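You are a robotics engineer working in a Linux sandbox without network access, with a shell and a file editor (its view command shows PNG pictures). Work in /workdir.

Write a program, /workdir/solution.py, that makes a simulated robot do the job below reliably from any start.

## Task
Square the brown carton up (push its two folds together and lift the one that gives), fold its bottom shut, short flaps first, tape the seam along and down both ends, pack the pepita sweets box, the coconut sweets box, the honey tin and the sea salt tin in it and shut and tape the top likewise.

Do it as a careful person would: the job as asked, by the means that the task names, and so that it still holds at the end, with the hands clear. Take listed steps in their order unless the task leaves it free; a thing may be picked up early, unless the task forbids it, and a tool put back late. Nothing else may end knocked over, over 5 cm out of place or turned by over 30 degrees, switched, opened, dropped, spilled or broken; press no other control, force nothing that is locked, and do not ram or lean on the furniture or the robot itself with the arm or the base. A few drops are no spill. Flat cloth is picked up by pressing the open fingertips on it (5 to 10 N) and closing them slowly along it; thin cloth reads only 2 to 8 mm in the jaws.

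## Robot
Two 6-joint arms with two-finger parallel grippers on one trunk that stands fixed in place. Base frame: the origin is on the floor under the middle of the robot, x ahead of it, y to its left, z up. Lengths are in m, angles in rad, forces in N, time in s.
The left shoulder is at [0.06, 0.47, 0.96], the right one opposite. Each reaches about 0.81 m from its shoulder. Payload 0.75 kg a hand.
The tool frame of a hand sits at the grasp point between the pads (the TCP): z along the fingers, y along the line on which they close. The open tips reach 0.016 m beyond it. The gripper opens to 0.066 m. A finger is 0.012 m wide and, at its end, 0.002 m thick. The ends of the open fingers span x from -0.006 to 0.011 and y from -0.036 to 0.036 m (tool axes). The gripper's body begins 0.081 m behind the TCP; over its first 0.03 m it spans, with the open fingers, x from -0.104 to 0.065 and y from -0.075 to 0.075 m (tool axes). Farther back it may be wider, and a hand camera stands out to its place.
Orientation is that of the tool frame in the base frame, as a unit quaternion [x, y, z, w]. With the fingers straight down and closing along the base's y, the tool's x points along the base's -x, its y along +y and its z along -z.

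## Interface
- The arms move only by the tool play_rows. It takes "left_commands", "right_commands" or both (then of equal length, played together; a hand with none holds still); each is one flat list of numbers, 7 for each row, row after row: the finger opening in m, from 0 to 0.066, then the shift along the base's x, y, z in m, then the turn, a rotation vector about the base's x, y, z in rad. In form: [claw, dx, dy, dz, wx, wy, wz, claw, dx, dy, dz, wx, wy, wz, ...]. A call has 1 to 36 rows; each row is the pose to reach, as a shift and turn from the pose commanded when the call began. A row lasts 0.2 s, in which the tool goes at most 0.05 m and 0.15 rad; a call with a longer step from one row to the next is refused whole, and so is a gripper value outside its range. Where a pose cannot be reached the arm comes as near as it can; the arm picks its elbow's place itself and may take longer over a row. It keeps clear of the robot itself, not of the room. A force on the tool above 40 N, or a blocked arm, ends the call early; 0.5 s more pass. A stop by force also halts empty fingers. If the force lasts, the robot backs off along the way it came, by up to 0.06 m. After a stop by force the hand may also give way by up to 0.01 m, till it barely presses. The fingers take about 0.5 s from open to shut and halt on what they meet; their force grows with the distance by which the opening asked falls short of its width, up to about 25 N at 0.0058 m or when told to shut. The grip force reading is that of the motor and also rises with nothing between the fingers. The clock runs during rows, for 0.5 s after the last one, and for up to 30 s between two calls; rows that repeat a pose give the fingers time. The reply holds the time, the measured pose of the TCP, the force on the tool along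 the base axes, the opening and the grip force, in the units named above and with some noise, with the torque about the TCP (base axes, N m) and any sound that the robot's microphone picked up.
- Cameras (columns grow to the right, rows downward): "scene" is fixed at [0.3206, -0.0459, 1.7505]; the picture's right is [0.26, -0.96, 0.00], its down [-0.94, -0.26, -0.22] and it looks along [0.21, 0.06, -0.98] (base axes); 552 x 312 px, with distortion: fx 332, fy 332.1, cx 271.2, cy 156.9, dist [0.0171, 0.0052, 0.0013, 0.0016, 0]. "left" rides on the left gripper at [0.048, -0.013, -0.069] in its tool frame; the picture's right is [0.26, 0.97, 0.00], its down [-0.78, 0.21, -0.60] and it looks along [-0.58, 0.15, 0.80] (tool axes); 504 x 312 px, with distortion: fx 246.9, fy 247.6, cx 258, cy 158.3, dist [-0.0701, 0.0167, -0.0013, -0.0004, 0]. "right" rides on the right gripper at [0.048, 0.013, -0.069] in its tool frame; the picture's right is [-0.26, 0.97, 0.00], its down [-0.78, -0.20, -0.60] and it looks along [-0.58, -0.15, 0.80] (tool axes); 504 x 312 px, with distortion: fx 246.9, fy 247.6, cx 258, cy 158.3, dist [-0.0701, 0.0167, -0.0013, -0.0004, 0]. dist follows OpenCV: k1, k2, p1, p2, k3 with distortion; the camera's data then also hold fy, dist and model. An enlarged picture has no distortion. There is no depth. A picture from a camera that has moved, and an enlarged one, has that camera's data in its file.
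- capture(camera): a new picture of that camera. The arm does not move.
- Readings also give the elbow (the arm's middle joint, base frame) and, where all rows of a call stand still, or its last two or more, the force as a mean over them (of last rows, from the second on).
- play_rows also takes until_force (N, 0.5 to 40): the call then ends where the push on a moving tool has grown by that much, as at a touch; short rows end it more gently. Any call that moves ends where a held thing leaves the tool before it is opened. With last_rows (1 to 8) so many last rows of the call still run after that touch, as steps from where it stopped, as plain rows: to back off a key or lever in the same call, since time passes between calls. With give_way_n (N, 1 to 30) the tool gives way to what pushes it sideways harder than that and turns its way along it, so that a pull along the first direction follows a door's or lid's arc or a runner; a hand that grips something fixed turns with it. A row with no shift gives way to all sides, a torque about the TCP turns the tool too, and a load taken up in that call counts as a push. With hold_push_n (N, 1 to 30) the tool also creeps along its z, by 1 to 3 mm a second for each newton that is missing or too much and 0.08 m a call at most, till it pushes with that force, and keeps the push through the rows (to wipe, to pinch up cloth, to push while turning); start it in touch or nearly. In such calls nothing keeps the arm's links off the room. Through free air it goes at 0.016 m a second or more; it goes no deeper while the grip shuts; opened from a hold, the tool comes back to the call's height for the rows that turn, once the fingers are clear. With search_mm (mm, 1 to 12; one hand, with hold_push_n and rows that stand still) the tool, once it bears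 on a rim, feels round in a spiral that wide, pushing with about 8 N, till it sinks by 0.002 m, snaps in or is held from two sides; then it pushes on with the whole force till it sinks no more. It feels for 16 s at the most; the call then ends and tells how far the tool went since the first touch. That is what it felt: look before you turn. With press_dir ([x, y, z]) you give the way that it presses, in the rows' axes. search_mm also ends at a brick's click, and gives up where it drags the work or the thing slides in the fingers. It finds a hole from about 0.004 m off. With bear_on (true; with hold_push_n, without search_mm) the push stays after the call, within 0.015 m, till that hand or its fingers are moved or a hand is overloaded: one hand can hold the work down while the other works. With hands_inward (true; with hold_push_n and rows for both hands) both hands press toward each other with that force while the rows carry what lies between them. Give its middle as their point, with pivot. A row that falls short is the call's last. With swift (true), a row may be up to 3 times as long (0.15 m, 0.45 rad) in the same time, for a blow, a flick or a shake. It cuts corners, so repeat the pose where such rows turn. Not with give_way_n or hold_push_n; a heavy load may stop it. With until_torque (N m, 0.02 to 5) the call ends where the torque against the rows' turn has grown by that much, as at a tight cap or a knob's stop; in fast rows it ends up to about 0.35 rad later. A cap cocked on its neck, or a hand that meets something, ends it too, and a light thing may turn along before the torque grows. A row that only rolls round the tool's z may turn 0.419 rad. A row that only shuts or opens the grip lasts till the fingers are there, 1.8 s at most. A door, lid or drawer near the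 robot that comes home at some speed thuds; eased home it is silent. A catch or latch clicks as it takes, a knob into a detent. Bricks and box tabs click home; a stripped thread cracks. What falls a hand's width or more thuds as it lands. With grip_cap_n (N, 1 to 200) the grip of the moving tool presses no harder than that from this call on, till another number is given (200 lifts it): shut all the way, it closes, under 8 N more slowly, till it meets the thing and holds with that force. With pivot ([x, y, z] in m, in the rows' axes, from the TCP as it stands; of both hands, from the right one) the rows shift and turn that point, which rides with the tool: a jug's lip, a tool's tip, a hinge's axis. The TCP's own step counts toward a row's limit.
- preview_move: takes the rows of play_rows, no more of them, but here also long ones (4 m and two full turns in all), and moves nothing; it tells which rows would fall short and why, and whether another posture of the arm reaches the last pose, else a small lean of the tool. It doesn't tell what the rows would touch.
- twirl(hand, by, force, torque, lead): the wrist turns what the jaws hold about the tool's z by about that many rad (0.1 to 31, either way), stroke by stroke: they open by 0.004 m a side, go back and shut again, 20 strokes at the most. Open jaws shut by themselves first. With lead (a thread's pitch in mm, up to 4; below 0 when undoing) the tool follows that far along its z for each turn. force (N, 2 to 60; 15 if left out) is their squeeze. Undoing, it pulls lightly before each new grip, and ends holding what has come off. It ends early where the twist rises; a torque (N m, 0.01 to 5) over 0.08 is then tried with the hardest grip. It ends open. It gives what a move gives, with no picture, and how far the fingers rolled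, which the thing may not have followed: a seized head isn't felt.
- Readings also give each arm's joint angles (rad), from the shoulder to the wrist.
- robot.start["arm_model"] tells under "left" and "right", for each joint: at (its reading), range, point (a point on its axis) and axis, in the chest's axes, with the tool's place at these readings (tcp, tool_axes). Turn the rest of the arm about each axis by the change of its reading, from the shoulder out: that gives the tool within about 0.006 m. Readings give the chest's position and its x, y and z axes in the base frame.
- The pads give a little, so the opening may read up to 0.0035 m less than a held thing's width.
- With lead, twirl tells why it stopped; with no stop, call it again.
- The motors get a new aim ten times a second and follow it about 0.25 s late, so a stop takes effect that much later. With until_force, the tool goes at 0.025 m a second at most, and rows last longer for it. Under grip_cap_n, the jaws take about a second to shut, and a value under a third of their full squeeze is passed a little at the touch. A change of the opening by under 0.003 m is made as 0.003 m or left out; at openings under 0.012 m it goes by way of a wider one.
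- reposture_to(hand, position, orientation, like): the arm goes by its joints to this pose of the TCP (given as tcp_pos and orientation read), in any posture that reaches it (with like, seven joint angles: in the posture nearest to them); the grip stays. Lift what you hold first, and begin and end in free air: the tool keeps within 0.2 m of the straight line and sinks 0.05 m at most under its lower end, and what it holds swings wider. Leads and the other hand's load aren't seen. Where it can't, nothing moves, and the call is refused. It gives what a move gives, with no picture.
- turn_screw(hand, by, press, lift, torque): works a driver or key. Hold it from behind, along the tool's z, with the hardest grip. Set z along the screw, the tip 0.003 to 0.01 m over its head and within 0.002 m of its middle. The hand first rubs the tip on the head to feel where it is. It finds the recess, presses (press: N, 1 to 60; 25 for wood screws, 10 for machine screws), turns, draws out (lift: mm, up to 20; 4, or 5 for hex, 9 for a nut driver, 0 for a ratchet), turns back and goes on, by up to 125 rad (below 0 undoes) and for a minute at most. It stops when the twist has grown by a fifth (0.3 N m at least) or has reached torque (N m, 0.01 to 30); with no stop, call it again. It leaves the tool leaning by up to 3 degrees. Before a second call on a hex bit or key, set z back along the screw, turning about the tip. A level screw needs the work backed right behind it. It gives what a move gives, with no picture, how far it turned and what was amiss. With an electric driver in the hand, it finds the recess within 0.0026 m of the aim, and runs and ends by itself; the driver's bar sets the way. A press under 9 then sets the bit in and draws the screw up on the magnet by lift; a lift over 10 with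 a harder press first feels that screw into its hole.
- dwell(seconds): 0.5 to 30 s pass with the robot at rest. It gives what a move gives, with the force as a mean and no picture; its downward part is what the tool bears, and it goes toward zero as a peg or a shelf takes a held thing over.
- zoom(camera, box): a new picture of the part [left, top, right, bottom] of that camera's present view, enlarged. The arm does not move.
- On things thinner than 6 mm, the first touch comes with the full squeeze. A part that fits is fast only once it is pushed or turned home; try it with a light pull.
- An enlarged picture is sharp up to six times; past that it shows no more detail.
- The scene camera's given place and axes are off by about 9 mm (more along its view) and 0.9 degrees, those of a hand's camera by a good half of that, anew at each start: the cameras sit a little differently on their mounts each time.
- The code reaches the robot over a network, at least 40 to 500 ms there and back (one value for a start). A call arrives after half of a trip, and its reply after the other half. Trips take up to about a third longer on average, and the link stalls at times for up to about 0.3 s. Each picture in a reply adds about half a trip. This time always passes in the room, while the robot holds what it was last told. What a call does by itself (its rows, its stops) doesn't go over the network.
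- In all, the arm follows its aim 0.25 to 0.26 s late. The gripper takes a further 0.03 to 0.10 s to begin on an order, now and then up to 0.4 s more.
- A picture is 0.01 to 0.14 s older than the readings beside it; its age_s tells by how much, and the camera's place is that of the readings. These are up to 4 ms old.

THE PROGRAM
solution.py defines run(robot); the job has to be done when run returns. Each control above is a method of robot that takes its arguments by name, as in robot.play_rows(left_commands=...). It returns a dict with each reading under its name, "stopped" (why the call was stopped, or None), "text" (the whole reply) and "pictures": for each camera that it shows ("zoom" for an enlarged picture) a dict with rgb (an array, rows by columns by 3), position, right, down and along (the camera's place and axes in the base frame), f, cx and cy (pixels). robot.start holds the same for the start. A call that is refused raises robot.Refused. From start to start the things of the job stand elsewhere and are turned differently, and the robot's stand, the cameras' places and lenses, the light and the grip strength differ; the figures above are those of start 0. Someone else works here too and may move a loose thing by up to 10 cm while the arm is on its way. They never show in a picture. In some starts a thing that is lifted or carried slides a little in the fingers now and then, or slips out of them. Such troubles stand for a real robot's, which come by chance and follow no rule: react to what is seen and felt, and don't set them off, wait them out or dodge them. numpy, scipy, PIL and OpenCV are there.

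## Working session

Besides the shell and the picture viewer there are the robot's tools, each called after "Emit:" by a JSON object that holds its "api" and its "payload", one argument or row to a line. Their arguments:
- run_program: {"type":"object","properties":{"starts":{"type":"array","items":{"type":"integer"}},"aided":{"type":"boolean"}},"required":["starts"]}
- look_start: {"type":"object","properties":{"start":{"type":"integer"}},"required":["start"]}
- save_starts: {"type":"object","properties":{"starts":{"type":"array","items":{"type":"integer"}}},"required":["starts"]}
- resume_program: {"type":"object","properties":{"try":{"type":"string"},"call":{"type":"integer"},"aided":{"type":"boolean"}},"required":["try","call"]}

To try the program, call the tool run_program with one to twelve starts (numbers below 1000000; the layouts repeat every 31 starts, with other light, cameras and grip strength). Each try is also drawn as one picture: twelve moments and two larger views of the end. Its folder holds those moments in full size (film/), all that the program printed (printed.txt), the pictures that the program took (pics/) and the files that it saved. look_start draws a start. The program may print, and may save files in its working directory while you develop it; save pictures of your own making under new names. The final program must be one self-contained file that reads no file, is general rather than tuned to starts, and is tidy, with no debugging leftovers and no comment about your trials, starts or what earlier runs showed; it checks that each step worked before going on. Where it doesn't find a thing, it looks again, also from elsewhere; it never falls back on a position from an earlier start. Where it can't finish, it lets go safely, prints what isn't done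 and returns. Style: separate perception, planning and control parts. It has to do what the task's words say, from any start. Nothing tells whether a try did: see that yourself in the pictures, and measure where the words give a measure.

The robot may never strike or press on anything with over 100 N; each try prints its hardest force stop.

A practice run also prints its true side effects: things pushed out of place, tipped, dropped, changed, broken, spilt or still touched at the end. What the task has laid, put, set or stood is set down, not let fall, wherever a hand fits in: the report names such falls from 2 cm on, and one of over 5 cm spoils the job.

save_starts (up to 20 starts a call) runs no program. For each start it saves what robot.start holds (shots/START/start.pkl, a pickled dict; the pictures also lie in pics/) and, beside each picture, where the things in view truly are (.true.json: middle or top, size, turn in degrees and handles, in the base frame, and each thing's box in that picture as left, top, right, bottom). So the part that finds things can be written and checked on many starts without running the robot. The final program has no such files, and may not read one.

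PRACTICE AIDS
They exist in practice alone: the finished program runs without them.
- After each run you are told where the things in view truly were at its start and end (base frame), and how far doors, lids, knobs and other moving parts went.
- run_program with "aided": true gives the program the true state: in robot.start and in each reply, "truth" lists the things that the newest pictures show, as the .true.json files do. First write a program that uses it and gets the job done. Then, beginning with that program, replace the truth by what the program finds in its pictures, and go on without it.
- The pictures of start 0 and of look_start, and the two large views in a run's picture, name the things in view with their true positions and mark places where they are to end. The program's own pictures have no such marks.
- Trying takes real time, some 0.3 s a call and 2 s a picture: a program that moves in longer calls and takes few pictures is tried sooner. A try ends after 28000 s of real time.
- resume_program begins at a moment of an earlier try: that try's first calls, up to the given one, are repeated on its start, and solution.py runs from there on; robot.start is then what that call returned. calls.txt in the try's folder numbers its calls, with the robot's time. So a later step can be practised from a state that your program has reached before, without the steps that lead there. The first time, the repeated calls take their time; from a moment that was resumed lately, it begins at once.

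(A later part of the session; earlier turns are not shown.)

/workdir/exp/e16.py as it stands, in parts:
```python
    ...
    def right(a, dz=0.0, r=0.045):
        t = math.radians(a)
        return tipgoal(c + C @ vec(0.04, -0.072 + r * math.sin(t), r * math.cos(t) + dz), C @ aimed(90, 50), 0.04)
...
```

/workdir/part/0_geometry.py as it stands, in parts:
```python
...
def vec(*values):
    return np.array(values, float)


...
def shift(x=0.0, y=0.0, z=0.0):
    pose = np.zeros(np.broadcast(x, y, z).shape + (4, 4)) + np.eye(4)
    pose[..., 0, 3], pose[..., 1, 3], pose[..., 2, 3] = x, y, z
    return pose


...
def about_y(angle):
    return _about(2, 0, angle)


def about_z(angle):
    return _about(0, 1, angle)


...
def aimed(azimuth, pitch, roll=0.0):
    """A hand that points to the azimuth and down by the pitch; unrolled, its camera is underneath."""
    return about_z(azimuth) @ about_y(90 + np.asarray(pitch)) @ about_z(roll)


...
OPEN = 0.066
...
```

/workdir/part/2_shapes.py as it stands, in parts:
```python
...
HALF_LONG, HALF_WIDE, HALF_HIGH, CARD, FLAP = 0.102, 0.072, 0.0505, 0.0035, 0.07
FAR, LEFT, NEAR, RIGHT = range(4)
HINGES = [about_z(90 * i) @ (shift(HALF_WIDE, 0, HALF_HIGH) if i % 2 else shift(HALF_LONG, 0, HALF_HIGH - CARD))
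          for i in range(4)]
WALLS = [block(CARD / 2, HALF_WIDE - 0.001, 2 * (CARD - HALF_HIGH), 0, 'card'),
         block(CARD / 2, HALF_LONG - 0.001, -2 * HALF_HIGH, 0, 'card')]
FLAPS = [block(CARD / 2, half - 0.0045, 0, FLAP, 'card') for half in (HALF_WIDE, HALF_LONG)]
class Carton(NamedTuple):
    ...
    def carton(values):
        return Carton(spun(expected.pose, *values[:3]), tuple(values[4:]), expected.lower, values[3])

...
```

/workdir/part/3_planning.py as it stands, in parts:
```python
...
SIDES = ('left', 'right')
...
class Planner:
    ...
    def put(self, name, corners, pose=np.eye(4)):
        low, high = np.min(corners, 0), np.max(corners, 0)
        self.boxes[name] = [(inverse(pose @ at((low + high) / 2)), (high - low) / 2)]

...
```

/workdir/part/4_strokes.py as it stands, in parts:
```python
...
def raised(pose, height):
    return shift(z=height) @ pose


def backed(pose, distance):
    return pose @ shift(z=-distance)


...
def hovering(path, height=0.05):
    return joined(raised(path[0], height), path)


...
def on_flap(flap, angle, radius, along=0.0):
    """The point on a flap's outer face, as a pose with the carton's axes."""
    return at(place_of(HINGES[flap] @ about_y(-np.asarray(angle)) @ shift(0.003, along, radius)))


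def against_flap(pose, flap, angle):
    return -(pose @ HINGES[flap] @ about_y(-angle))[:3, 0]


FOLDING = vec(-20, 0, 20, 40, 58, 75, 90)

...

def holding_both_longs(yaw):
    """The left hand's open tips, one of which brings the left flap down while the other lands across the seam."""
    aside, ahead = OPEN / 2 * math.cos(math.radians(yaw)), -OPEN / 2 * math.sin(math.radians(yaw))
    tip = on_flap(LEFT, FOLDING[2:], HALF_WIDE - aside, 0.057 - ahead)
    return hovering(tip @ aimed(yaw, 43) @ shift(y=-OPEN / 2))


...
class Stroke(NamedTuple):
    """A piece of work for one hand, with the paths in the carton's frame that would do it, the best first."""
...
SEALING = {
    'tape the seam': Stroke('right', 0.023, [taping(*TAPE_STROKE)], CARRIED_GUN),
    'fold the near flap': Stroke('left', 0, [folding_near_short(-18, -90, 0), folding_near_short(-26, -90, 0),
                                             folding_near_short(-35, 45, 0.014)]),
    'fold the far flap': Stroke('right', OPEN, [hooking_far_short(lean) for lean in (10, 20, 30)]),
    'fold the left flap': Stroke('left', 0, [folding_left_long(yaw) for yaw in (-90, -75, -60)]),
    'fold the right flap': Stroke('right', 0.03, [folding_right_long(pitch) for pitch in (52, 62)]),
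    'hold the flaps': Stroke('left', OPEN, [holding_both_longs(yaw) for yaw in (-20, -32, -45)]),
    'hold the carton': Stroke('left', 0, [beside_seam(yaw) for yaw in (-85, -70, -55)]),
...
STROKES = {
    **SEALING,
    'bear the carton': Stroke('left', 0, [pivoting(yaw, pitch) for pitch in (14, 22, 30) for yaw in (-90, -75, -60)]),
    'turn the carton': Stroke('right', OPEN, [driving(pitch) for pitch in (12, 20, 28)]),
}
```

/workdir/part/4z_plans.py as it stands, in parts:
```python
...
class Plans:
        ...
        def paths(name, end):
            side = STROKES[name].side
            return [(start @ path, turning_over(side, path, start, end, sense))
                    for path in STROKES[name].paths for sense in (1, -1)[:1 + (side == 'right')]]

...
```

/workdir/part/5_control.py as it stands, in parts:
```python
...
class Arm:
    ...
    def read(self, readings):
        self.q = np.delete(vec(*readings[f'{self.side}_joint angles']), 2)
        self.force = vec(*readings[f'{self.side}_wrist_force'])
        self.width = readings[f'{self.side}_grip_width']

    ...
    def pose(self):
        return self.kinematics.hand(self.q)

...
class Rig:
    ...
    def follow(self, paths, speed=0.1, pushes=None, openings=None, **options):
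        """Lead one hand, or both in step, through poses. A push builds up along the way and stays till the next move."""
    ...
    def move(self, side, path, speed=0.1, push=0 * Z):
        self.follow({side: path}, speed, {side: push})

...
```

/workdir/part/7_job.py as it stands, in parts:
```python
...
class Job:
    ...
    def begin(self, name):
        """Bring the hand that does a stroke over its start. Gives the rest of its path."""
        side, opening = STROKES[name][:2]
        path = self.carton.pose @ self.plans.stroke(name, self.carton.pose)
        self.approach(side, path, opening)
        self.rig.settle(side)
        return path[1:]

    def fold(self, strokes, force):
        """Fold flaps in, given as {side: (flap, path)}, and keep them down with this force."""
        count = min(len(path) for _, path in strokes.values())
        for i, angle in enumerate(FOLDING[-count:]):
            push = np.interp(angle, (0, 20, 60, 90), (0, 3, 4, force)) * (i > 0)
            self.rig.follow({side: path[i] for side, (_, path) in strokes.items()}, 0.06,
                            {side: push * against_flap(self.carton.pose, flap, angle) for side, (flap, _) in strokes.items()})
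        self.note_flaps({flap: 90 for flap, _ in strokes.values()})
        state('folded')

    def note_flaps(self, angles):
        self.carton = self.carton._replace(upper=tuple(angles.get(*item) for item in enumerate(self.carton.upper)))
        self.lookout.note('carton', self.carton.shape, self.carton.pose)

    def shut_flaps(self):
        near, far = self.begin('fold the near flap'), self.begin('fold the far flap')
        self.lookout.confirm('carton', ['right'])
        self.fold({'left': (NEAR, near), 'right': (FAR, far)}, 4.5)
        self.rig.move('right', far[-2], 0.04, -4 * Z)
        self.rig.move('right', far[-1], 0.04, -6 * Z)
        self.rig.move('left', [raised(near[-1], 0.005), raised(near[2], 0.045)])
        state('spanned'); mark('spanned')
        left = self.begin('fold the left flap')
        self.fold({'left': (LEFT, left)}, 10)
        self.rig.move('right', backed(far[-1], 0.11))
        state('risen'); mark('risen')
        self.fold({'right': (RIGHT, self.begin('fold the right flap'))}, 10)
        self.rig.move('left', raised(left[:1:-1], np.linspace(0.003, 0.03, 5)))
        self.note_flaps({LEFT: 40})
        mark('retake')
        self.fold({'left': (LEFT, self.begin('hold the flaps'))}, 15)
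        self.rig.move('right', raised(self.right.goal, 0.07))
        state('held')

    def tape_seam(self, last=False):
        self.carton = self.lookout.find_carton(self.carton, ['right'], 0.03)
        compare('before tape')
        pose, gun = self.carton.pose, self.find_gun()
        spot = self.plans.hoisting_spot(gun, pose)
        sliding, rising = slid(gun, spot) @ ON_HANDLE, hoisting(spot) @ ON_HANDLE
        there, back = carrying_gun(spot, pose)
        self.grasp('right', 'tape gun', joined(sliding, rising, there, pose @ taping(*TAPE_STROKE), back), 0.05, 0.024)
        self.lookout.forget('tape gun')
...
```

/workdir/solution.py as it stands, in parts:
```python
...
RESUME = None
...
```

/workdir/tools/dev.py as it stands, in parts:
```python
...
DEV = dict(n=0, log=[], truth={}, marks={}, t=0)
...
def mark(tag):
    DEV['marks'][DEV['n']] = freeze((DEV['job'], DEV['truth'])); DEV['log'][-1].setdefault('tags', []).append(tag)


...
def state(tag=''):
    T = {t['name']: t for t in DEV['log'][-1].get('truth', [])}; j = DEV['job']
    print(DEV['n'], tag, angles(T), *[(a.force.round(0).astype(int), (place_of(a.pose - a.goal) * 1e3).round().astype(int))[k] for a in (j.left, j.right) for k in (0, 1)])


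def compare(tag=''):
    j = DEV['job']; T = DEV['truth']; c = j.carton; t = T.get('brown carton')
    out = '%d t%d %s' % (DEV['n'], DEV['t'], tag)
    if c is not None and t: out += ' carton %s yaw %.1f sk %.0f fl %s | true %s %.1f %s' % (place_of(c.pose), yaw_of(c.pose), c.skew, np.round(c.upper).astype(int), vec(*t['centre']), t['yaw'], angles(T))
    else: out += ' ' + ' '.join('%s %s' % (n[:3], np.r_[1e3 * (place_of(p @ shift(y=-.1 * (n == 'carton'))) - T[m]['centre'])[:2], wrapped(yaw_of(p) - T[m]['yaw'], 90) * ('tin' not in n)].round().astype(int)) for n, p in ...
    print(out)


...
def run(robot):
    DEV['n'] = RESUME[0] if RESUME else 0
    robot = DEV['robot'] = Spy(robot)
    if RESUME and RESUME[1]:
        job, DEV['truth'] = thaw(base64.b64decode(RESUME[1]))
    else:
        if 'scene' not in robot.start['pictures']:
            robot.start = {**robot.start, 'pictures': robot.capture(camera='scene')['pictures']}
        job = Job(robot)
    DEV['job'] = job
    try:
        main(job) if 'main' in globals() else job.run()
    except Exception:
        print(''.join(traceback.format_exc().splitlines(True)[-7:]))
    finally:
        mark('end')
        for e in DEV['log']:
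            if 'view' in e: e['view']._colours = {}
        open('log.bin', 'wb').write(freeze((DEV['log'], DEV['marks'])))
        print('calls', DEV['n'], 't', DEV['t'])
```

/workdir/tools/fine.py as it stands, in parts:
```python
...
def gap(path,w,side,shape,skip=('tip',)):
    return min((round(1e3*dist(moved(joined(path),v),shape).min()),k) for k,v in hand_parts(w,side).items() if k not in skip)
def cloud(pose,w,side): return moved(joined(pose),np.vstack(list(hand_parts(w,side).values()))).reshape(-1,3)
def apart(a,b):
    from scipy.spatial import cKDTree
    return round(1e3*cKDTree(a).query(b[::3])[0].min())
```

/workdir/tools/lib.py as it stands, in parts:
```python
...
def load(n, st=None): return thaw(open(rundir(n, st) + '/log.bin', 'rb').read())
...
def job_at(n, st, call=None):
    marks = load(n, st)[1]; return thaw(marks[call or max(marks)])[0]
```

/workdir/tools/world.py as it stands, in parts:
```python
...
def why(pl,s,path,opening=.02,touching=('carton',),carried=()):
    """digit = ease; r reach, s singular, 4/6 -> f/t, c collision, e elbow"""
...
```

Emit:
{"api": "run_program", "payload": {
  "starts": [3,2,18],
  "aided": true
}}

```text
start 3: the program ran to its end; ended at 335 s after 231 calls; force stops 0; side effects: pc carton right bottom is still touched; pc carton front bottom is still touched; picture: runs/050_start3/film.png
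truly, at the start (base frame, m): brown carton middle [0.478, -0.071, 0.732], turned -83.0 degrees; pepita sweets box middle [0.519, 0.236, 0.753], turned 77.0 degrees; brown carton inside top [0.434, -0.077, 0.803], turned -83.0 degrees; coconut sweets box middle [0.63, 0.325, 0.758], turned 85.0 degrees; honey tin middle [0.614, 0.221, 0.759], turned 81.0 degrees; sea salt tin middle [0.535, 0.339, 0.759], turned 81.0 degrees; brown carton front bottom flap middle [0.392, -0.082, 0.732], turned to 0.0 degrees (shut 90.0, open 0.0); brown carton back bottom flap middle [0.409, -0.221, 0.741], turned to 0.0 degrees (shut 90.0, open 0.0); brown carton left bottom flap middle [0.392, -0.052, 0.738], turned to 0.0 degrees (shut 90.0, open 0.0); brown carton back wall middle [0.495, -0.21, 0.741], turned to 178.0 degrees (shut 90.0, open 0.0); brown carton left wall middle [0.474, -0.041, 0.738], turned to 2.0 degrees (shut 90.0, open 0.0); brown carton left top flap middle [0.556, -0.031, 0.738], turned to 0.0 degrees (shut 90.0, open 0.0); brown carton front top flap middle [0.564, -0.061, 0.732], turned to 0.0 degrees (shut 90.0, open 0.0); brown carton back top flap middle [0.581, -0.2, 0.741], turned to 0.0 degrees (shut 90.0, open 0.0); parts board middle [0.574, 0.278, 0.734], turned 81.0 degrees; red tape gun middle [0.572, -0.459, 0.759], turned 6.0 degrees
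truly, at the end (base frame, m): brown carton middle [0.434, -0.073, 0.851], turned -177.0 degrees; pepita sweets box middle [0.519, 0.236, 0.753], turned 77.0 degrees; brown carton inside top [0.437, -0.145, 0.896], turned -177.0 degrees; coconut sweets box middle [0.63, 0.325, 0.758], turned 85.0 degrees; honey tin middle [0.614, 0.221, 0.759], turned 81.0 degrees; sea salt tin middle [0.535, 0.339, 0.759], turned 81.0 degrees; brown carton front bottom flap middle [0.434, -0.074, 0.938], turned to 1.3 degrees (shut 90.0, open 0.0); brown carton right bottom flap middle [0.372, -0.147, 0.894], turned to 96.9 degrees (shut 90.0, open 0.0); brown carton right wall middle [0.337, -0.15, 0.851], turned to 90.8 degrees (shut 90.0, open 0.0); brown carton left bottom flap middle [0.508, -0.142, 0.914], turned to 63.4 degrees (shut 90.0, open 0.0); brown carton back bottom flap middle [0.443, -0.216, 0.938], turned to 1.3 degrees (shut 90.0, open 0.0); brown carton back wall middle [0.443, -0.216, 0.851], turned to 89.2 degrees (shut 90.0, open 0.0); brown carton front top flap middle [0.434, -0.073, 0.765], turned to -0.2 degrees (shut 90.0, open 0.0); brown carton right top flap middle [0.337, -0.15, 0.769], turned to -0.0 degrees (shut 90.0, open 0.0); brown carton left wall middle [0.54, -0.14, 0.851], turned to 90.8 degrees (shut 90.0, open 0.0); brown carton back top flap middle [0.443, -0.215, 0.765], turned to 2.0 degrees (shut 90.0, open 0.0)
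truly, parts that move: brown carton front bottom flap turns from 90 (shut) to 0 (open) degrees: 0 at the start, -0.8 to 8.2 on the way, 1.3 at the end; brown carton back bottom flap turns from 90 (shut) to 0 (open) degrees: 0 at the start, -0.3 to 5.1 on the way, 1.3 at the end; brown carton left bottom flap turns from 90 (shut) to 0 (open) degrees: 0 at the start, 0 to 107.5 on the way, 63.4 at the end; brown carton back wall turns from 90 (shut) to 0 (open) degrees: 178 at the start, 45 to 178 on the way, 89.2 at the end; brown carton left wall turns from 90 (shut) to 0 (open) degrees: 2 at the start, 2 to 135 on the way, 90.8 at the end; brown carton left top flap turns from 90 (shut) to 0 (open) degrees: 0 at the start, 0 to 0 on the way, 0 at the end; brown carton front top flap turns from 90 (shut) to 0 (open) degrees: 0 at the start, -0.5 to 2 on the way, -0.2 at the end; brown carton back top flap turns from 90 (shut) to 0 (open) degrees: 0 at the start, -1.2 to 3.4 on the way, 2 at the end
83 t127 look_around car [-7 -4  0] tap [-10  -5   0] pep [-5 -4  0] coc [-5 -5  0] hon [-5 -5  0] sea [-5 -4  0] table 0.727 0.315
99 t159 make_room car [-7 -4  0] tap [-11  -6  -2] pep [-5 -4  0] coc [-5 -5  0] hon [-5 -5  0] sea [-5 -4  0] table 0.727 0.315
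seat [1.2, 0.0] seat [-0.5, 0.5] 124 30 0.3384 0.0092 LW=29 [ 0  5 -3] [-2  0  0] [ 4 -7 -1] [-2 -1 -2]
142 t221 square_up carton [ 0.472 -0.083  0.801] yaw 96.4 sk 6 fl [-1 -1  2 -1] | true [ 0.479 -0.071  0.732] -83.0 LW=84
153 up KTF=-1 FTF=2 LW=84 [0 0 0] [-2  1  4] [2 0 4] [ 4 -1  5]
162 t254 stand_up carton [ 0.444 -0.104  0.847] yaw -6.2 sk 5 fl [-1  0  1  1] | true [ 0.465 -0.029  0.851] 174.0 KTF=-1 FTF=2 LW=84
179 folded LBF=83 LW=88 RBF=88 [1 0 4] [ 2 -2  6] [0 0 5] [ 1 -1  5]
182 spanned FTF=2 LBF=103 LW=89 RBF=91 [ 0  0 -2] [0 0 0] [2 0 5] [ 5 -4 -2]
195 folded KTF=3 FBF=2 LBF=108 LW=87 RBF=67 [-4  6  4] [ 4  6 -4] [ 1 -2  5] [ 3 -5 -3]
196 risen FBF=1 LBF=67 LW=87 RBF=54 [-1  5  3] [ 3  5 -4] [ 0  0 -2] [ 0  0 -2]
207 folded KBF=5 FBF=1 LBF=80 LW=90 RBF=54 [0 2 3] [ 3  4 -4] [-3  0 15] [-1  4  8]
218 folded KBF=5 LBF=80 LW=91 RBF=97 [-4  2 11] [-2  0 -2] [ 0  0 14] [0 3 7]
219 held KBF=1 KTF=2 LBF=63 LW=91 RBF=97 [-3  2 12] [-3  0 -2] [ 0  0 -1] [-1 -2 -2]
219 t322 shut_flaps carton [ 0.444 -0.104  0.847] yaw -6.2 sk 5 fl [90 90 90 90] | true [ 0.434 -0.073  0.851] -177.0 KBF=1 KTF=2 LBF=63 LW=91 RBF=97
231 SETBACK the carton is not as it should be tape_seam:1706>find_carton
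    ~~~~^^
  File "solution.py", line 1706, in tape_seam
    self.carton = self.lookout.find_carton(self.carton, ['right'], 0.03)
                  ~~~~~~~~~~~~~~~~~~~~~~~~^^^^^^^^^^^^^^^^^^^^^^^^^^^^^^
  File "solution.py", line 1530, in find_carton
    raise Setback('the carton is not as it should be')
<run_path>.Setback: the carton is not as it should be

calls 231 t 334.3

start 2: the program ran to its end; ended at 350 s after 230 calls; force stops 0; side effects: none; picture: runs/050_start2/film.png
truly, at the start (base frame, m): brown carton middle [0.492, -0.148, 0.732], turned -74.0 degrees; pepita sweets box middle [0.483, 0.167, 0.753], turned 88.0 degrees; brown carton inside top [0.449, -0.16, 0.803], turned -74.0 degrees; coconut sweets box middle [0.575, 0.276, 0.758], turned 96.0 degrees; honey tin middle [0.579, 0.171, 0.759], turned 92.0 degrees; sea salt tin middle [0.479, 0.272, 0.759], turned 92.0 degrees; brown carton left bottom flap middle [0.404, -0.142, 0.738], turned to 0.0 degrees (shut 90.0, open 0.0); parts board middle [0.529, 0.219, 0.734], turned 92.0 degrees; brown carton front bottom flap middle [0.409, -0.172, 0.732], turned to 0.0 degrees (shut 90.0, open 0.0); brown carton left wall middle [0.483, -0.119, 0.738], turned to 2.0 degrees (shut 90.0, open 0.0); brown carton back bottom flap middle [0.449, -0.306, 0.741], turned to 0.0 degrees (shut 90.0, open 0.0); brown carton left top flap middle [0.563, -0.096, 0.738], turned to 0.0 degrees (shut 90.0, open 0.0); brown carton back wall middle [0.531, -0.282, 0.741], turned to 178.0 degrees (shut 90.0, open 0.0); brown carton front top flap middle [0.575, -0.124, 0.732], turned to 0.0 degrees (shut 90.0, open 0.0); brown carton back top flap middle [0.614, -0.258, 0.741],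 turned to 0.0 degrees (shut 90.0, open 0.0)
truly, at the end (base frame, m): brown carton middle [0.412, -0.151, 0.851], turned -115.0 degrees; pepita sweets box middle [0.483, 0.167, 0.753], turned 88.0 degrees; brown carton inside top [0.477, -0.181, 0.896], turned -115.0 degrees; coconut sweets box middle [0.575, 0.276, 0.758], turned 96.0 degrees; honey tin middle [0.579, 0.171, 0.759], turned 92.0 degrees; sea salt tin middle [0.479, 0.272, 0.759], turned 92.0 degrees; brown carton front bottom flap middle [0.413, -0.151, 0.938], turned to 1.4 degrees (shut 90.0, open 0.0); brown carton left wall middle [0.507, -0.11, 0.851], turned to 69.2 degrees (shut 90.0, open 0.0); brown carton left bottom flap middle [0.506, -0.111, 0.934], turned to 1.4 degrees (shut 90.0, open 0.0); brown carton front top flap middle [0.412, -0.151, 0.765], turned to 0.1 degrees (shut 90.0, open 0.0); brown carton left top flap middle [0.507, -0.11, 0.769], turned to -1.3 degrees (shut 90.0, open 0.0); brown carton back wall middle [0.513, -0.253, 0.851], turned to 110.8 degrees (shut 90.0, open 0.0); brown carton back bottom flap middle [0.512, -0.253, 0.938], turned to 1.3 degrees (shut 90.0, open 0.0); brown carton right wall middle [0.418, -0.294, 0.851], turned to 69.2 degrees (shut 90.0, open 0.0); brown carton right bottom flap middle [0.418, -0.293, 0.934], turned to 0.3 degrees (shut 90.0, open 0.0); brown carton back top flap middle [0.512, -0.253, 0.765], turned to 1.3 degrees (shut 90.0, open 0.0)
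truly, parts that move: brown carton left bottom flap turns from 90 (shut) to 0 (open) degrees: 0 at the start, -3.1 to 10.8 on the way, 1.4 at the end; brown carton front bottom flap turns from 90 (shut) to 0 (open) degrees: 0 at the start, -4.3 to 5.2 on the way, 1.4 at the end; brown carton left wall turns from 90 (shut) to 0 (open) degrees: 2 at the start, 2 to 135 on the way, 69.2 at the end; brown carton back bottom flap turns from 90 (shut) to 0 (open) degrees: 0 at the start, -1.8 to 4.7 on the way, 1.3 at the end; brown carton left top flap turns from 90 (shut) to 0 (open) degrees: 0 at the start, -3.8 to 0 on the way, -1.3 at the end; brown carton back wall turns from 90 (shut) to 0 (open) degrees: 178 at the start, 45 to 178 on the way, 110.8 at the end; brown carton front top flap turns from 90 (shut) to 0 (open) degrees: 0 at the start, -0.1 to 12.1 on the way, 0.1 at the end; brown carton back top flap turns from 90 (shut) to 0 (open) degrees: 0 at the start, -6.7 to 8.4 on the way, 1.3 at the end
83 t125 look_around car [2 8 2] tap [6 9 1] pep [-3  8  1] coc [-5  9  1] hon [-3  9  0] sea [-4  8  0] table 0.729 0.370
97 t155 make_room car [2 8 2] tap [9 7 0] pep [-3  8  1] coc [-5  9  1] hon [-3  9  0] sea [-4  8  0] table 0.729 0.370
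seat [-0.2, -0.9] seat [-0.6, -0.0] 124 30 0.3397 0.0111 LW=30 [-2  7 -1] [ 1 -1  1] [ 5 -9  2] [-1 -2 -1]
144 t229 square_up carton [ 0.497 -0.142  0.803] yaw 108.2 sk 5 fl [ 0 -1  2  0] | true [ 0.493 -0.144  0.732] -73.0 LW=85
152 up FTF=2 LW=80 RBF=2 [ 0 -1  0] [-3  0  0] [-3 -3  2] [1 0 3]
161 t261 stand_up carton [ 0.485 -0.092  0.85 ] yaw -0.2 sk 10 fl [-1  0  3  1] | true [ 0.496 -0.028  0.851] 179.0 FTF=2 LW=80 RBF=1
177 folded KBF=-1 LBF=2 LW=70 [0 0 2] [-1  1 -6] [4 3 0] [ 0 -1 -4]
180 spanned KBF=-1 FBF=-2 LBF=2 LW=70 [ 1 -1 -1] [-1  0 -2] [1 0 1] [ 1 -3 -5]
193 folded KBF=-1 LBF=1 LW=75 [-4  3  0] [ -2   4 -15] [ 0 -2  4] [ 3 -6 -6]
194 risen KBF=-1 LBF=1 LW=75 [-3  3  0] [ -2   4 -15] [-2 -1 -1] [ 0 -1 -8]
205 folded KBF=3 KTF=2 FBF=3 LTF=-1 LW=49 [-4  4  0] [ -4   4 -16] [ 4 -5 18] [ 24 -20  18]
217 folded KBF=5 KTF=8 FBF=2 LBF=1 LTF=-1 LW=69 [-3  1  1] [-10   2 -21] [ 2 -4 20] [ 16 -13  19]
218 held KBF=2 KTF=1 FBF=1 LBF=1 LTF=-1 LW=66 [0 1 0] [ -4   7 -25] [-1 -1 -1] [ 3 -6 -3]
218 t336 shut_flaps carton [ 0.485 -0.092  0.85 ] yaw -0.2 sk 10 fl [90 90 90 90] | true [ 0.41  -0.142  0.851] -111.0 KBF=2 KTF=1 FBF=1 LBF=1 LTF=-1 LW=66
230 SETBACK the carton is not as it should be tape_seam:1706>find_carton
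    ~~~~^^
  File "solution.py", line 1706, in tape_seam
    self.carton = self.lookout.find_carton(self.carton, ['right'], 0.03)
                  ~~~~~~~~~~~~~~~~~~~~~~~~^^^^^^^^^^^^^^^^^^^^^^^^^^^^^^
  File "solution.py", line 1530, in find_carton
    raise Setback('the carton is not as it should be')
<run_path>.Setback: the carton is not as it should be

calls 230 t 350.1

start 18: the program ran to its end; ended at 358 s after 224 calls; force stops 0; side effects: none; picture: runs/050_start18/film.png
truly, at the start (base frame, m): brown carton middle [0.355, -0.24, 0.732], turned -83.0 degrees; pepita sweets box middle [0.383, 0.02, 0.753], turned 141.0 degrees; brown carton inside top [0.311, -0.246, 0.803], turned -83.0 degrees; coconut sweets box middle [0.352, 0.158, 0.758], turned 149.0 degrees; honey tin middle [0.438, 0.098, 0.759], turned 145.0 degrees; sea salt tin middle [0.297, 0.08, 0.759], turned 145.0 degrees; parts board middle [0.369, 0.087, 0.734], turned 145.0 degrees; brown carton left wall middle [0.351, -0.21, 0.738], turned to 2.0 degrees (shut 90.0, open 0.0); brown carton left bottom flap middle [0.269, -0.221, 0.738], turned to 0.0 degrees (shut 90.0, open 0.0); brown carton left top flap middle [0.433, -0.2, 0.738], turned to 0.0 degrees (shut 90.0, open 0.0); brown carton front bottom flap middle [0.269, -0.251, 0.732], turned to 0.0 degrees (shut 90.0, open 0.0); brown carton front top flap middle [0.44, -0.229, 0.732], turned to 0.0 degrees (shut 90.0, open 0.0); brown carton back wall middle [0.373, -0.379, 0.741], turned to 178.0 degrees (shut 90.0, open 0.0); brown carton back bottom flap middle [0.287, -0.39, 0.741], turned to 0.0 degrees (shut 90.0, open 0.0); brown carton back top flap middle [0.458, -0.368, 0.741],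 turned to 0.0 degrees (shut 90.0, open 0.0); carton leaflet middle [0.708, -0.204, 0.863], turned -82.0 degrees
truly, at the end (base frame, m): brown carton middle [0.387, -0.169, 0.851], turned -160.0 degrees; pepita sweets box middle [0.383, 0.02, 0.753], turned 141.0 degrees; brown carton inside top [0.411, -0.236, 0.896], turned -160.0 degrees; coconut sweets box middle [0.352, 0.158, 0.758], turned 149.0 degrees; honey tin middle [0.438, 0.098, 0.759], turned 145.0 degrees; sea salt tin middle [0.297, 0.08, 0.759], turned 145.0 degrees; brown carton front bottom flap middle [0.387, -0.169, 0.938], turned to 0.6 degrees (shut 90.0, open 0.0); brown carton left wall middle [0.482, -0.206, 0.851], turned to 69.0 degrees (shut 90.0, open 0.0); brown carton left bottom flap middle [0.482, -0.206, 0.934], turned to -0.4 degrees (shut 90.0, open 0.0); brown carton front top flap middle [0.387, -0.169, 0.765], turned to -0.3 degrees (shut 90.0, open 0.0); brown carton left top flap middle [0.482, -0.206, 0.769], turned to 0.0 degrees (shut 90.0, open 0.0); brown carton right wall middle [0.29, -0.275, 0.851], turned to 69.0 degrees (shut 90.0, open 0.0); brown carton back wall middle [0.386, -0.312, 0.851], turned to 111.0 degrees (shut 90.0, open 0.0); brown carton right bottom flap middle [0.291, -0.274, 0.934], turned to 1.0 degrees (shut 90.0, open 0.0); brown carton back bottom flap middle [0.386, -0.313, 0.938], turned to -1.1 degrees (shut 90.0, open 0.0); brown carton right top flap middle [0.29, -0.275, 0.769], turned to -0.0 degrees (shut 90.0, open 0.0)
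truly, parts that move: brown carton left wall turns from 90 (shut) to 0 (open) degrees: 2 at the start, 2 to 135 on the way, 69 at the end; brown carton left bottom flap turns from 90 (shut) to 0 (open) degrees: 0 at the start, -0.4 to 10.9 on the way, -0.4 at the end; brown carton left top flap turns from 90 (shut) to 0 (open) degrees: 0 at the start, 0 to 0 on the way, 0 at the end; brown carton front bottom flap turns from 90 (shut) to 0 (open) degrees: 0 at the start, -2.9 to 0.6 on the way, 0.6 at the end; brown carton front top flap turns from 90 (shut) to 0 (open) degrees: 0 at the start, -0.3 to 1.1 on the way, -0.3 at the end; brown carton back wall turns from 90 (shut) to 0 (open) degrees: 178 at the start, 45 to 178 on the way, 111 at the end; brown carton back bottom flap turns from 90 (shut) to 0 (open) degrees: 0 at the start, -5.2 to 0 on the way, -1.1 at the end; brown carton back top flap turns from 90 (shut) to 0 (open) degrees: 0 at the start, 0 to 1.4 on the way, 1.4 at the end
83 t132 look_around car [9 0 1] tap [9 1 0] pep [6 0 0] coc [4 0 1] hon [5 1 0] sea [ 5 -1  0] table 0.731 0.185
97 t164 make_room car [9 0 1] tap [10 -2  0] pep [6 0 0] coc [4 0 1] hon [5 1 0] sea [ 5 -1  0] table 0.731 0.185
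seat [0.1, 1.1] seat [0.9, -0.4] seat [-1.2, -0.5] 123 30 0.3422 0.0114 LW=30 [ 0  5 -1] [-1  0 -2] [ 3 -9  1] [ 2 -2  0]
141 t237 square_up carton [ 0.423 -0.187  0.804] yaw 105.4 sk 4 fl [ 1 -3  0  1] | true [ 0.414 -0.183  0.732] -75.0 LBF=1 LW=86 LTA=42 STA=77 TTA=117
152 up LBF=1 LW=82 [ 1 -1  0] [-2 -2  6] [2 1 0] [-1  2  1]
161 t277 stand_up carton [ 0.471 -0.152  0.851] yaw -8.3 sk 7 fl [1 2 0 0] | true [ 0.483 -0.084  0.851] 171.0 LBF=1 LW=82 LTA=42 STA=77 TTA=117
177 folded KBF=-1 LBF=2 LW=72 [0 0 1] [-2  0 -7] [0 1 1] [ 0 -1  0]
180 spanned KBF=-1 FBF=-2 LBF=2 LW=72 [ 1 -1 -1] [ 0 -2 -4] [ 1 -1  0] [ 0 -3 -3]
191 folded KBF=-1 FBF=-1 LBF=2 LW=77 [-2  3  0] [  1   6 -16] [0 0 0] [-1 -3 -6]
192 risen KBF=-1 FBF=-1 LBF=2 LW=77 [-3  4  0] [  1   6 -17] [ 0 -1 -1] [-1  0 -1]
201 folded KBF=-5 FBF=-1 LW=77 [-1  0  0] [  1   6 -17] [ 1  1 14] [1 3 7]
211 folded KBF=-5 LW=65 [0 1 1] [ -3   7 -26] [ 1  0 16] [2 3 6]
212 held KBF=-1 LW=69 [-1  1  0] [ -2   8 -28] [ 0  1 -2] [-1  0 -3]
212 t346 shut_flaps carton [ 0.471 -0.152  0.851] yaw -8.3 sk 7 fl [90 90 90 90] | true [ 0.387 -0.169  0.851] -160.0 KBF=-1 KTF=1 LW=69 LTA=42 STA=77 TTA=117
224 SETBACK the carton is not as it should be tape_seam:1706>find_carton
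    ~~~~^^
  File "solution.py", line 1706, in tape_seam
    self.carton = self.lookout.find_carton(self.carton, ['right'], 0.03)
                  ~~~~~~~~~~~~~~~~~~~~~~~~^^^^^^^^^^^^^^^^^^^^^^^^^^^^^^
  File "solution.py", line 1530, in find_carton
    raise Setback('the carton is not as it should be')
<run_path>.Setback: the carton is not as it should be

calls 224 t 357.4
```

```bash
cd /workdir
cat tools/fine.py
```

```text
exec(open('/workdir/tools/world.py').read())
import functools
def _box(x,y,b,s=4):
    g=[np.linspace(lo,hi,int((hi-lo)/s)+2) for lo,hi in (x,y,b)]; P=np.stack(np.meshgrid(*g,indexing='ij'),-1); m=np.ones(P.shape[:3],bool); m[1:-1,1:-1,1:-1]=0; return P[m]
@functools.lru_cache(None)
def hand_parts(w,side):
    w*=1e3; m=13 if side=='right' else -13
    f=lambda bs:np.array([(x-2*min(b/68,1),s*(w/2+y),b) for s in(-1,1) for b in bs for y in (.087*b,min(1+.445*b,26)) for x in np.linspace(-1,1,3+b//6)*min(5+.34*b,28)])
    poly=np.array([(-37,124),(-106,108),(-118,136),(-72,158),(-37,151),(-37,124)])
    D=dict(tip=f(range(0,15,3)),finger=f(range(15,88,3)),rail=_box((-40,6),(-75,75),(87,115)),stick=np.vstack([_box((34,60),(m-12,m+12),(74,98)),_box((6,34),(m-6,m+6),(88,100))]),
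        block=np.array([(p[0],y,p[1]) for a,b in zip(poly,poly[1:]) for p in np.linspace(a,b,18) for y in np.linspace(-24,24,9)]),body=_box((-35,20),(-25,25),(115,216),5))
    return {k:v*[1e-3,1e-3,-1e-3] for k,v in D.items()}
def dist(P,shape):
    out=np.full(P.shape[:-1],9.)
    for s,p in shape:
        L=moved(inverse(p@at(s.corners.mean(0))),P.reshape(-1,3)).reshape(P.shape); b=np.abs(L)-np.ptp(s.corners,axis=0)/2
        out=np.minimum(out,length(np.maximum(b,0))+np.minimum(b.max(-1),0))
    return out
def gap(path,w,side,shape,skip=('tip',)):
    return min((round(1e3*dist(moved(joined(path),v),shape).min()),k) for k,v in hand_parts(w,side).items() if k not in skip)
def cloud(pose,w,side): return moved(joined(pose),np.vstack(list(hand_parts(w,side).values()))).reshape(-1,3)
def apart(a,b):
    from scipy.spatial import cKDTree
    return round(1e3*cKDTree(a).query(b[::3])[0].min())
```

```bash
cd /workdir && cat > /tmp/a.py <<'EOF'
exec(open('/workdir/tools/fine.py').read())
def hand(lean,pitch,y,xf=.048): return shift(xf,y,HALF_HIGH-.002)@about_y(-lean)@aimed(90,pitch,180)@shift(y=-OPEN/2)
def flap(i,a): return [(FLAPS[i%2],HINGES[i]@about_y(-a))]
walls=[(WALLS[i%2],HINGES[i]) for i in range(4)]
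for lean in (20,26,32):
  for pitch in (90,83,76):
    for y in (-.013,-.022,-.03):
      h=hand(lean,pitch,y)
      near=next((a for a in range(135,60,-2) if gap(h,OPEN,'right',flap(NEAR,a),())[0]<=0),None)
      left=next((a for a in range(0,92,3) if gap(h,OPEN,'right',flap(LEFT,a),())[0]<=3),99)
      print(lean,pitch,y,'near',near,'left',left,'right',gap(h,OPEN,'right',flap(RIGHT,0)),gap(h,OPEN,'right',walls))
EOF
python3 /tmp/a.py
```

```text
20 90 -0.013 near 93 left 18 right (17, 'rail') (37, 'finger')
20 90 -0.022 near 93 left 27 right (8, 'rail') (29, 'finger')
20 90 -0.03 near 93 left 33 right (0, 'rail') (21, 'finger')
20 83 -0.013 near 95 left 27 right (4, 'rail') (30, 'finger')
20 83 -0.022 near 95 left 99 right (-2, 'rail') (22, 'finger')
20 83 -0.03 near 95 left 99 right (-2, 'rail') (15, 'finger')
20 76 -0.013 near 95 left 99 right (-2, 'rail') (22, 'finger')
20 76 -0.022 near 95 left 99 right (-2, 'finger') (15, 'finger')
20 76 -0.03 near 95 left 99 right (-2, 'rail') (9, 'finger')
26 90 -0.013 near 99 left 18 right (9, 'block') (32, 'finger')
26 90 -0.022 near 99 left 27 right (8, 'rail') (24, 'finger')
26 90 -0.03 near 99 left 33 right (0, 'rail') (17, 'finger')
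26 83 -0.013 near 99 left 27 right (4, 'rail') (24, 'finger')
26 83 -0.022 near 99 left 36 right (-2, 'rail') (16, 'finger')
26 83 -0.03 near 99 left 99 right (-1, 'rail') (9, 'finger')
26 76 -0.013 near 101 left 99 right (-2, 'rail') (16, 'finger')
26 76 -0.022 near 101 left 99 right (-2, 'finger') (8, 'finger')
26 76 -0.03 near 101 left 99 right (-2, 'rail') (2, 'finger')
32 90 -0.013 near 105 left 18 right (0, 'block') (21, 'rail')
32 90 -0.022 near 105 left 27 right (1, 'block') (17, 'rail')
32 90 -0.03 near 105 left 33 right (0, 'rail') (12, 'finger')
32 83 -0.013 near 105 left 27 right (-1, 'block') (12, 'rail')
32 83 -0.022 near 105 left 36 right (-2, 'rail') (10, 'rail')
32 83 -0.03 near 105 left 42 right (-1, 'body') (4, 'finger')
32 76 -0.013 near 107 left 36 right (-2, 'rail') (4, 'rail')
32 76 -0.022 near 107 left 99 right (-2, 'finger') (2, 'finger')
32 76 -0.03 near 107 left 99 right (-2, 'body') (-1, 'finger')
```

```bash
cd /workdir && python3 - <<'EOF'
s=open('part/4_strokes.py').read()
a=s.index("FOLDING = vec("); b=s.index("def holding_both_longs")
s=s[:a]+'''FOLDING = vec(-20, 0, 24, 42, 58, 75, 90)
FINGER_TAPER = 0.445       # how fast a finger thickens from its tip


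# The two short flaps are pushed a little toward the carton's sharper corners, which squares it.
def folding_near_short(yaw, roll):
    """The left hand's closed tips, which stand square on the flap at first, so that they do not slip."""
    radius, aside = np.interp(FOLDING, (24, 90), (0.054, 0.033)), np.interp(FOLDING, (42, 90), (0.012, -0.016))
    return hovering(on_flap(NEAR, FOLDING, radius, aside) @ aimed(yaw, np.clip(FOLDING, 5, 33), roll))


def hooking_far_short(lean):
    """The right hand's far fingertip pulls the flap down, and the back of its near finger lands on the other one."""
    tip = on_flap(FAR, np.clip(FOLDING, -14, 90), 0.055, np.interp(FOLDING, (24, 75), (0.008, -0.016)))
    hand = about_y(-np.interp(FOLDING, (0, 58, 90), (lean, 14, 26))) @ aimed(90, 85, 180)
    return hovering(tip @ hand @ shift(y=-OPEN / 2), 0.04)


def folding_long(flap, yaw, roll):
    """A hand's closed fingers, whose sloping side bears down on the flap's edge, so that the carton stays put."""
    angle, radius, beyond, pitch = np.transpose([
        (0, 0.082, 0.02, 4), (0, FLAP, 0.02, 4), (24, FLAP, 0.016, 12), (42, FLAP, 0.016, 22), (58, FLAP, 0.008, 32),
        (75, 0.056, 0, 42), (90, 0.048, 0, 48)])
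    return hovering(on_flap(flap, angle, radius, -0.028 if flap == LEFT else 0.035) @ aimed(yaw, pitch)
                    @ shift(-FINGER_TAPER * beyond, 0, beyond) @ about_z(roll), 0.03)


'''+s[b:]
a=s.index("    'fold the near flap'"); b=s.index("    'hold the flaps'")
s=s[:a]+'''    'fold the near flap': Stroke('left', 0, [folding_near_short(yaw, -90) for yaw in (-10, -18, -26)]),
    'fold the far flap': Stroke('right', OPEN, [hooking_far_short(lean) for lean in (14, 22, 30)]),
    'fold the left flap': Stroke('left', 0, [folding_long(LEFT, yaw, roll) for yaw in (-90, -75, -62) for roll in (-90, 90)]),
    'fold the right flap': Stroke('right', 0, [folding_long(RIGHT, yaw, roll) for yaw in (90, 75) for roll in (90, -90)]),
'''+s[b:]
open('part/4_strokes.py','w').write(s)
EOF
cat > /tmp/a.py <<'EOF'
exec(open('/workdir/tools/fine.py').read())
def flap(i,a): return [(FLAPS[i%2],HINGES[i]@about_y(-a))]
walls=[(WALLS[i%2],HINGES[i]) for i in range(4)]; longs=flap(LEFT,0)+flap(RIGHT,0)
far=STROKES['fold the far flap'].paths
for p in STROKES['fold the near flap'].paths:
    print('near',gap(p,0,'left',longs),gap(p,0,'left',walls),[apart(cloud(a,0,'left'),cloud(b,OPEN,'right')) for a,b in zip(p,far[-1])])
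for p in far: print('far',gap(p,OPEN,'right',longs),[gap(h,OPEN,'right',flap(NEAR,a),())[0] for h,a in zip(p[1:],FOLDING)],[gap(h,OPEN,'right',flap(FAR,a),())[0] for h,a in zip(p[1:],FOLDING.clip(0))])
for p in STROKES['fold the left flap'].paths:
    print('left',[gap(h,0,'left',flap(LEFT,a),())[0] for h,a in zip(p[1:],FOLDING.clip(0))],apart(cloud(p[:4],0,'left'),cloud(far[0][-1],OPEN,'right')),apart(cloud(p[3],0,'left'),cloud(backed(far[0][-1],np.linspace(0,.11,8)),OPEN,'right')))
R=STROKES['fold the right flap'].paths
print([[apart(cloud(h,OPEN,'left'),cloud(r[-1],0,'right')) for r in R] for h in STROKES['hold the flaps'].paths],[[apart(cloud(h[-1],0,'left'),cloud(r,0,'right')) for r in R] for h in STROKES['fold the left flap'].paths[:2]])
for st,call in ((3,162),(2,161),(18,161)):
    j=job_at(50,st,call); P=j.plans
    print(st,{n[-10:]:''.join(why(j.planner,k.side,j.carton.pose@p,k.opening) for p in k.paths) for n,k in SEALING.items()})
EOF
python3 /tmp/a.py
```

```text
near (19, 'finger') (7, 'finger') [97, 101, 73, 47, 36, 32, 20, 15]
near (12, 'rail') (7, 'finger') [97, 101, 72, 45, 35, 33, 23, 16]
near (6, 'finger') (7, 'finger') [96, 100, 72, 44, 34, 34, 24, 17]
far (4, 'rail') [124, 90, 52, 29, 13, -2, -2] [12, -1, 1, 1, 1, 1, 1]
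far (4, 'rail') [112, 77, 41, 25, 13, -2, -2] [9, -2, 1, 1, 1, 1, 1]
far (4, 'rail') [97, 62, 31, 22, 13, -2, -2] [6, -2, 1, 1, 1, 1, 1]
left [11, 0, 0, 0, 1, 1, 1] 16 16
left [11, 0, 0, 0, 1, 1, 1] 15 15
left [10, -1, 0, 0, 0, 0, 1] 17 17
left [9, -1, 0, 0, 0, 0, 1] 16 16
left [8, -1, 0, 0, 0, 0, 1] 15 15
left [8, -2, -1, 0, 0, 0, 1] 14 14
[[65, 51, 50, 25], [72, 63, 57, 37], [75, 72, 63, 49]] [[38, 38, 37, 37], [38, 38, 37, 37]]
3 {'e the seam': '9', ' near flap': '999', 'e far flap': '999', ' left flap': '.29986', 'right flap': '9999', ' the flaps': '999', 'the carton': '99s'}
2 {'e the seam': '4', ' near flap': '999', 'e far flap': '..9', ' left flap': '..9905', 'right flap': '9999', ' the flaps': '999', 'the carton': '99s'}
18 {'e the seam': '9', ' near flap': '599', 'e far flap': '999', ' left flap': '......', 'right flap': '9999', ' the flaps': '799', 'the carton': '793'}
```

```bash
cd /workdir && python3 - <<'EOF'
s=open('part/4_strokes.py').read()
s=s.replace("(75, 0.056, 0, 42), (90, 0.048, 0, 48)])","(75, 0.056, 0, 34), (90, 0.048, 0, 36)])")
s=s.replace("for yaw in (-90, -75, -62) for roll in (-90, 90)]","for yaw in (-90, -75, -62, -52)]").replace("for yaw in (90, 75) for roll in (90, -90)]","for yaw in (90, 75)]")
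s=s.replace("folding_long(LEFT, yaw, roll)","folding_long(LEFT, yaw, -90)").replace("folding_long(RIGHT, yaw, roll)","folding_long(RIGHT, yaw, 90)")
open('part/4_strokes.py','w').write(s)
s=open('part/7_job.py').read()
a=s.index("    def fold(self"); b=s.index("    def note_flaps")
s=s[:a]+'''    def bear_down(self, side, path, forces):
        for pose, force in zip(path, forces):
            self.rig.move(side, pose, 0.05, -force * Z)
        state('borne')

'''+s[b:]
a=s.index("        self.fold({'left': (NEAR, near)"); b=s.index("    def tape_seam")
s=s[:a]+'''        for angle, force, left, right in zip(FOLDING, (0, 0, 3, 3, 3, 3.5, 4), near, far):
            self.rig.follow({'left': left, 'right': right}, 0.05, {
                side: force * against_flap(self.carton.pose, flap, angle) for side, flap in zip(SIDES, (NEAR, FAR))})
            if angle in (24, 58, 90): state('shorts')
        self.note_flaps({NEAR: 90, FAR: 90})
        self.bear_down('right', far[-1:], [6.5])
        self.rig.move('left', raised(near[4], 0.05))
        left = self.begin('fold the left flap')
        state('spanned'); mark('spanned')
        self.bear_down('left', left[:3], EDGE_PUSHES[:3])
        self.rig.move('right', backed(far[-1], 0.12))
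        self.bear_down('left', left[3:], EDGE_PUSHES[3:])
        self.note_flaps({LEFT: 90})
        self.bear_down('right', self.begin('fold the right flap'), EDGE_PUSHES)
        self.rig.move('left', raised(left[:2:-1], vec(0.003, 0.01, 0.02, 0.04)))
        self.note_flaps({LEFT: 40, RIGHT: 90})
        mark('retake')
        self.bear_down('left', self.begin('hold the flaps'), (0, 1, 3, 4, 15))
        self.note_flaps({LEFT: 90})
        self.rig.move('right', raised(self.right.goal, 0.07))
        state('held')

'''+s[b:]
open('part/7_job.py','w').write(s)
s=open('part/4_strokes.py').read()
s=s.replace("def holding_both_longs","EDGE_PUSHES = 0, 3, 7, 5, 4, 4, 10\n\n\ndef holding_both_longs")
open('part/4_strokes.py','w').write(s)
s=open('tools/mk').read()
s=s.replace("res = None","res = []").replace("res = int(n), base64.b64encode(load(*r)[1][int(n)]) if r[0] > 46 else None","log, marks = load(*r); res.append((int(n), base64.b64encode(marks[int(n)]), max(e.get('t', 0) for e in log if e['n'] <= int(n))))")
open('tools/mk','w').write(s)
s=open('tools/dev.py').read()
s=s.replace("    DEV['n'] = RESUME[0] if","    RESUME = min(globals()['RESUME'], key=lambda r: abs(r[2] - robot.start['t']), default=None)\n    DEV['n'] = RESUME[0] if")
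s=s.replace("print(''.join(traceback.format_exc().splitlines(True)[-7:]))","print(''.join(traceback.format_exc().splitlines(True)[-7:]) * (sys.exc_info()[0] is not Setback))")
open('tools/dev.py','w').write(s)
EOF
cat > exp/h1.py <<'EOF'

def main(job):
    for step in (job.shut_flaps, job.tape_seam, job.turn_over):
        step(); mark(step.__name__); compare(step.__name__)
EOF
tools/mk && tools/dry 3 2 18 | sed 's/onto.*; //' | cut -c1-200; tools/mk exp/h1.py 50/2:161 50/3:162; grep -E '^ *16[01]\b' runs/050_start2/calls.txt | cut -c1-100
```

```text
-- 3 look_around make_room seat [0.0, -0.0] square_up stand_up shut_flaps before tape tape_seam turn_over calls 264 t 499
-- 2 look_around make_room seat [-0.0, 0.0] square_up stand_up shut_flaps before tape tape_seam turn_over calls 276 t 531
-- 18 look_around make_room seat [-0.0, 0.0] square_up stand_up shut_flaps before tape tape_seam turn_over calls 268 t 516
160 261.7 s capture
161 261.8 s zoom
```

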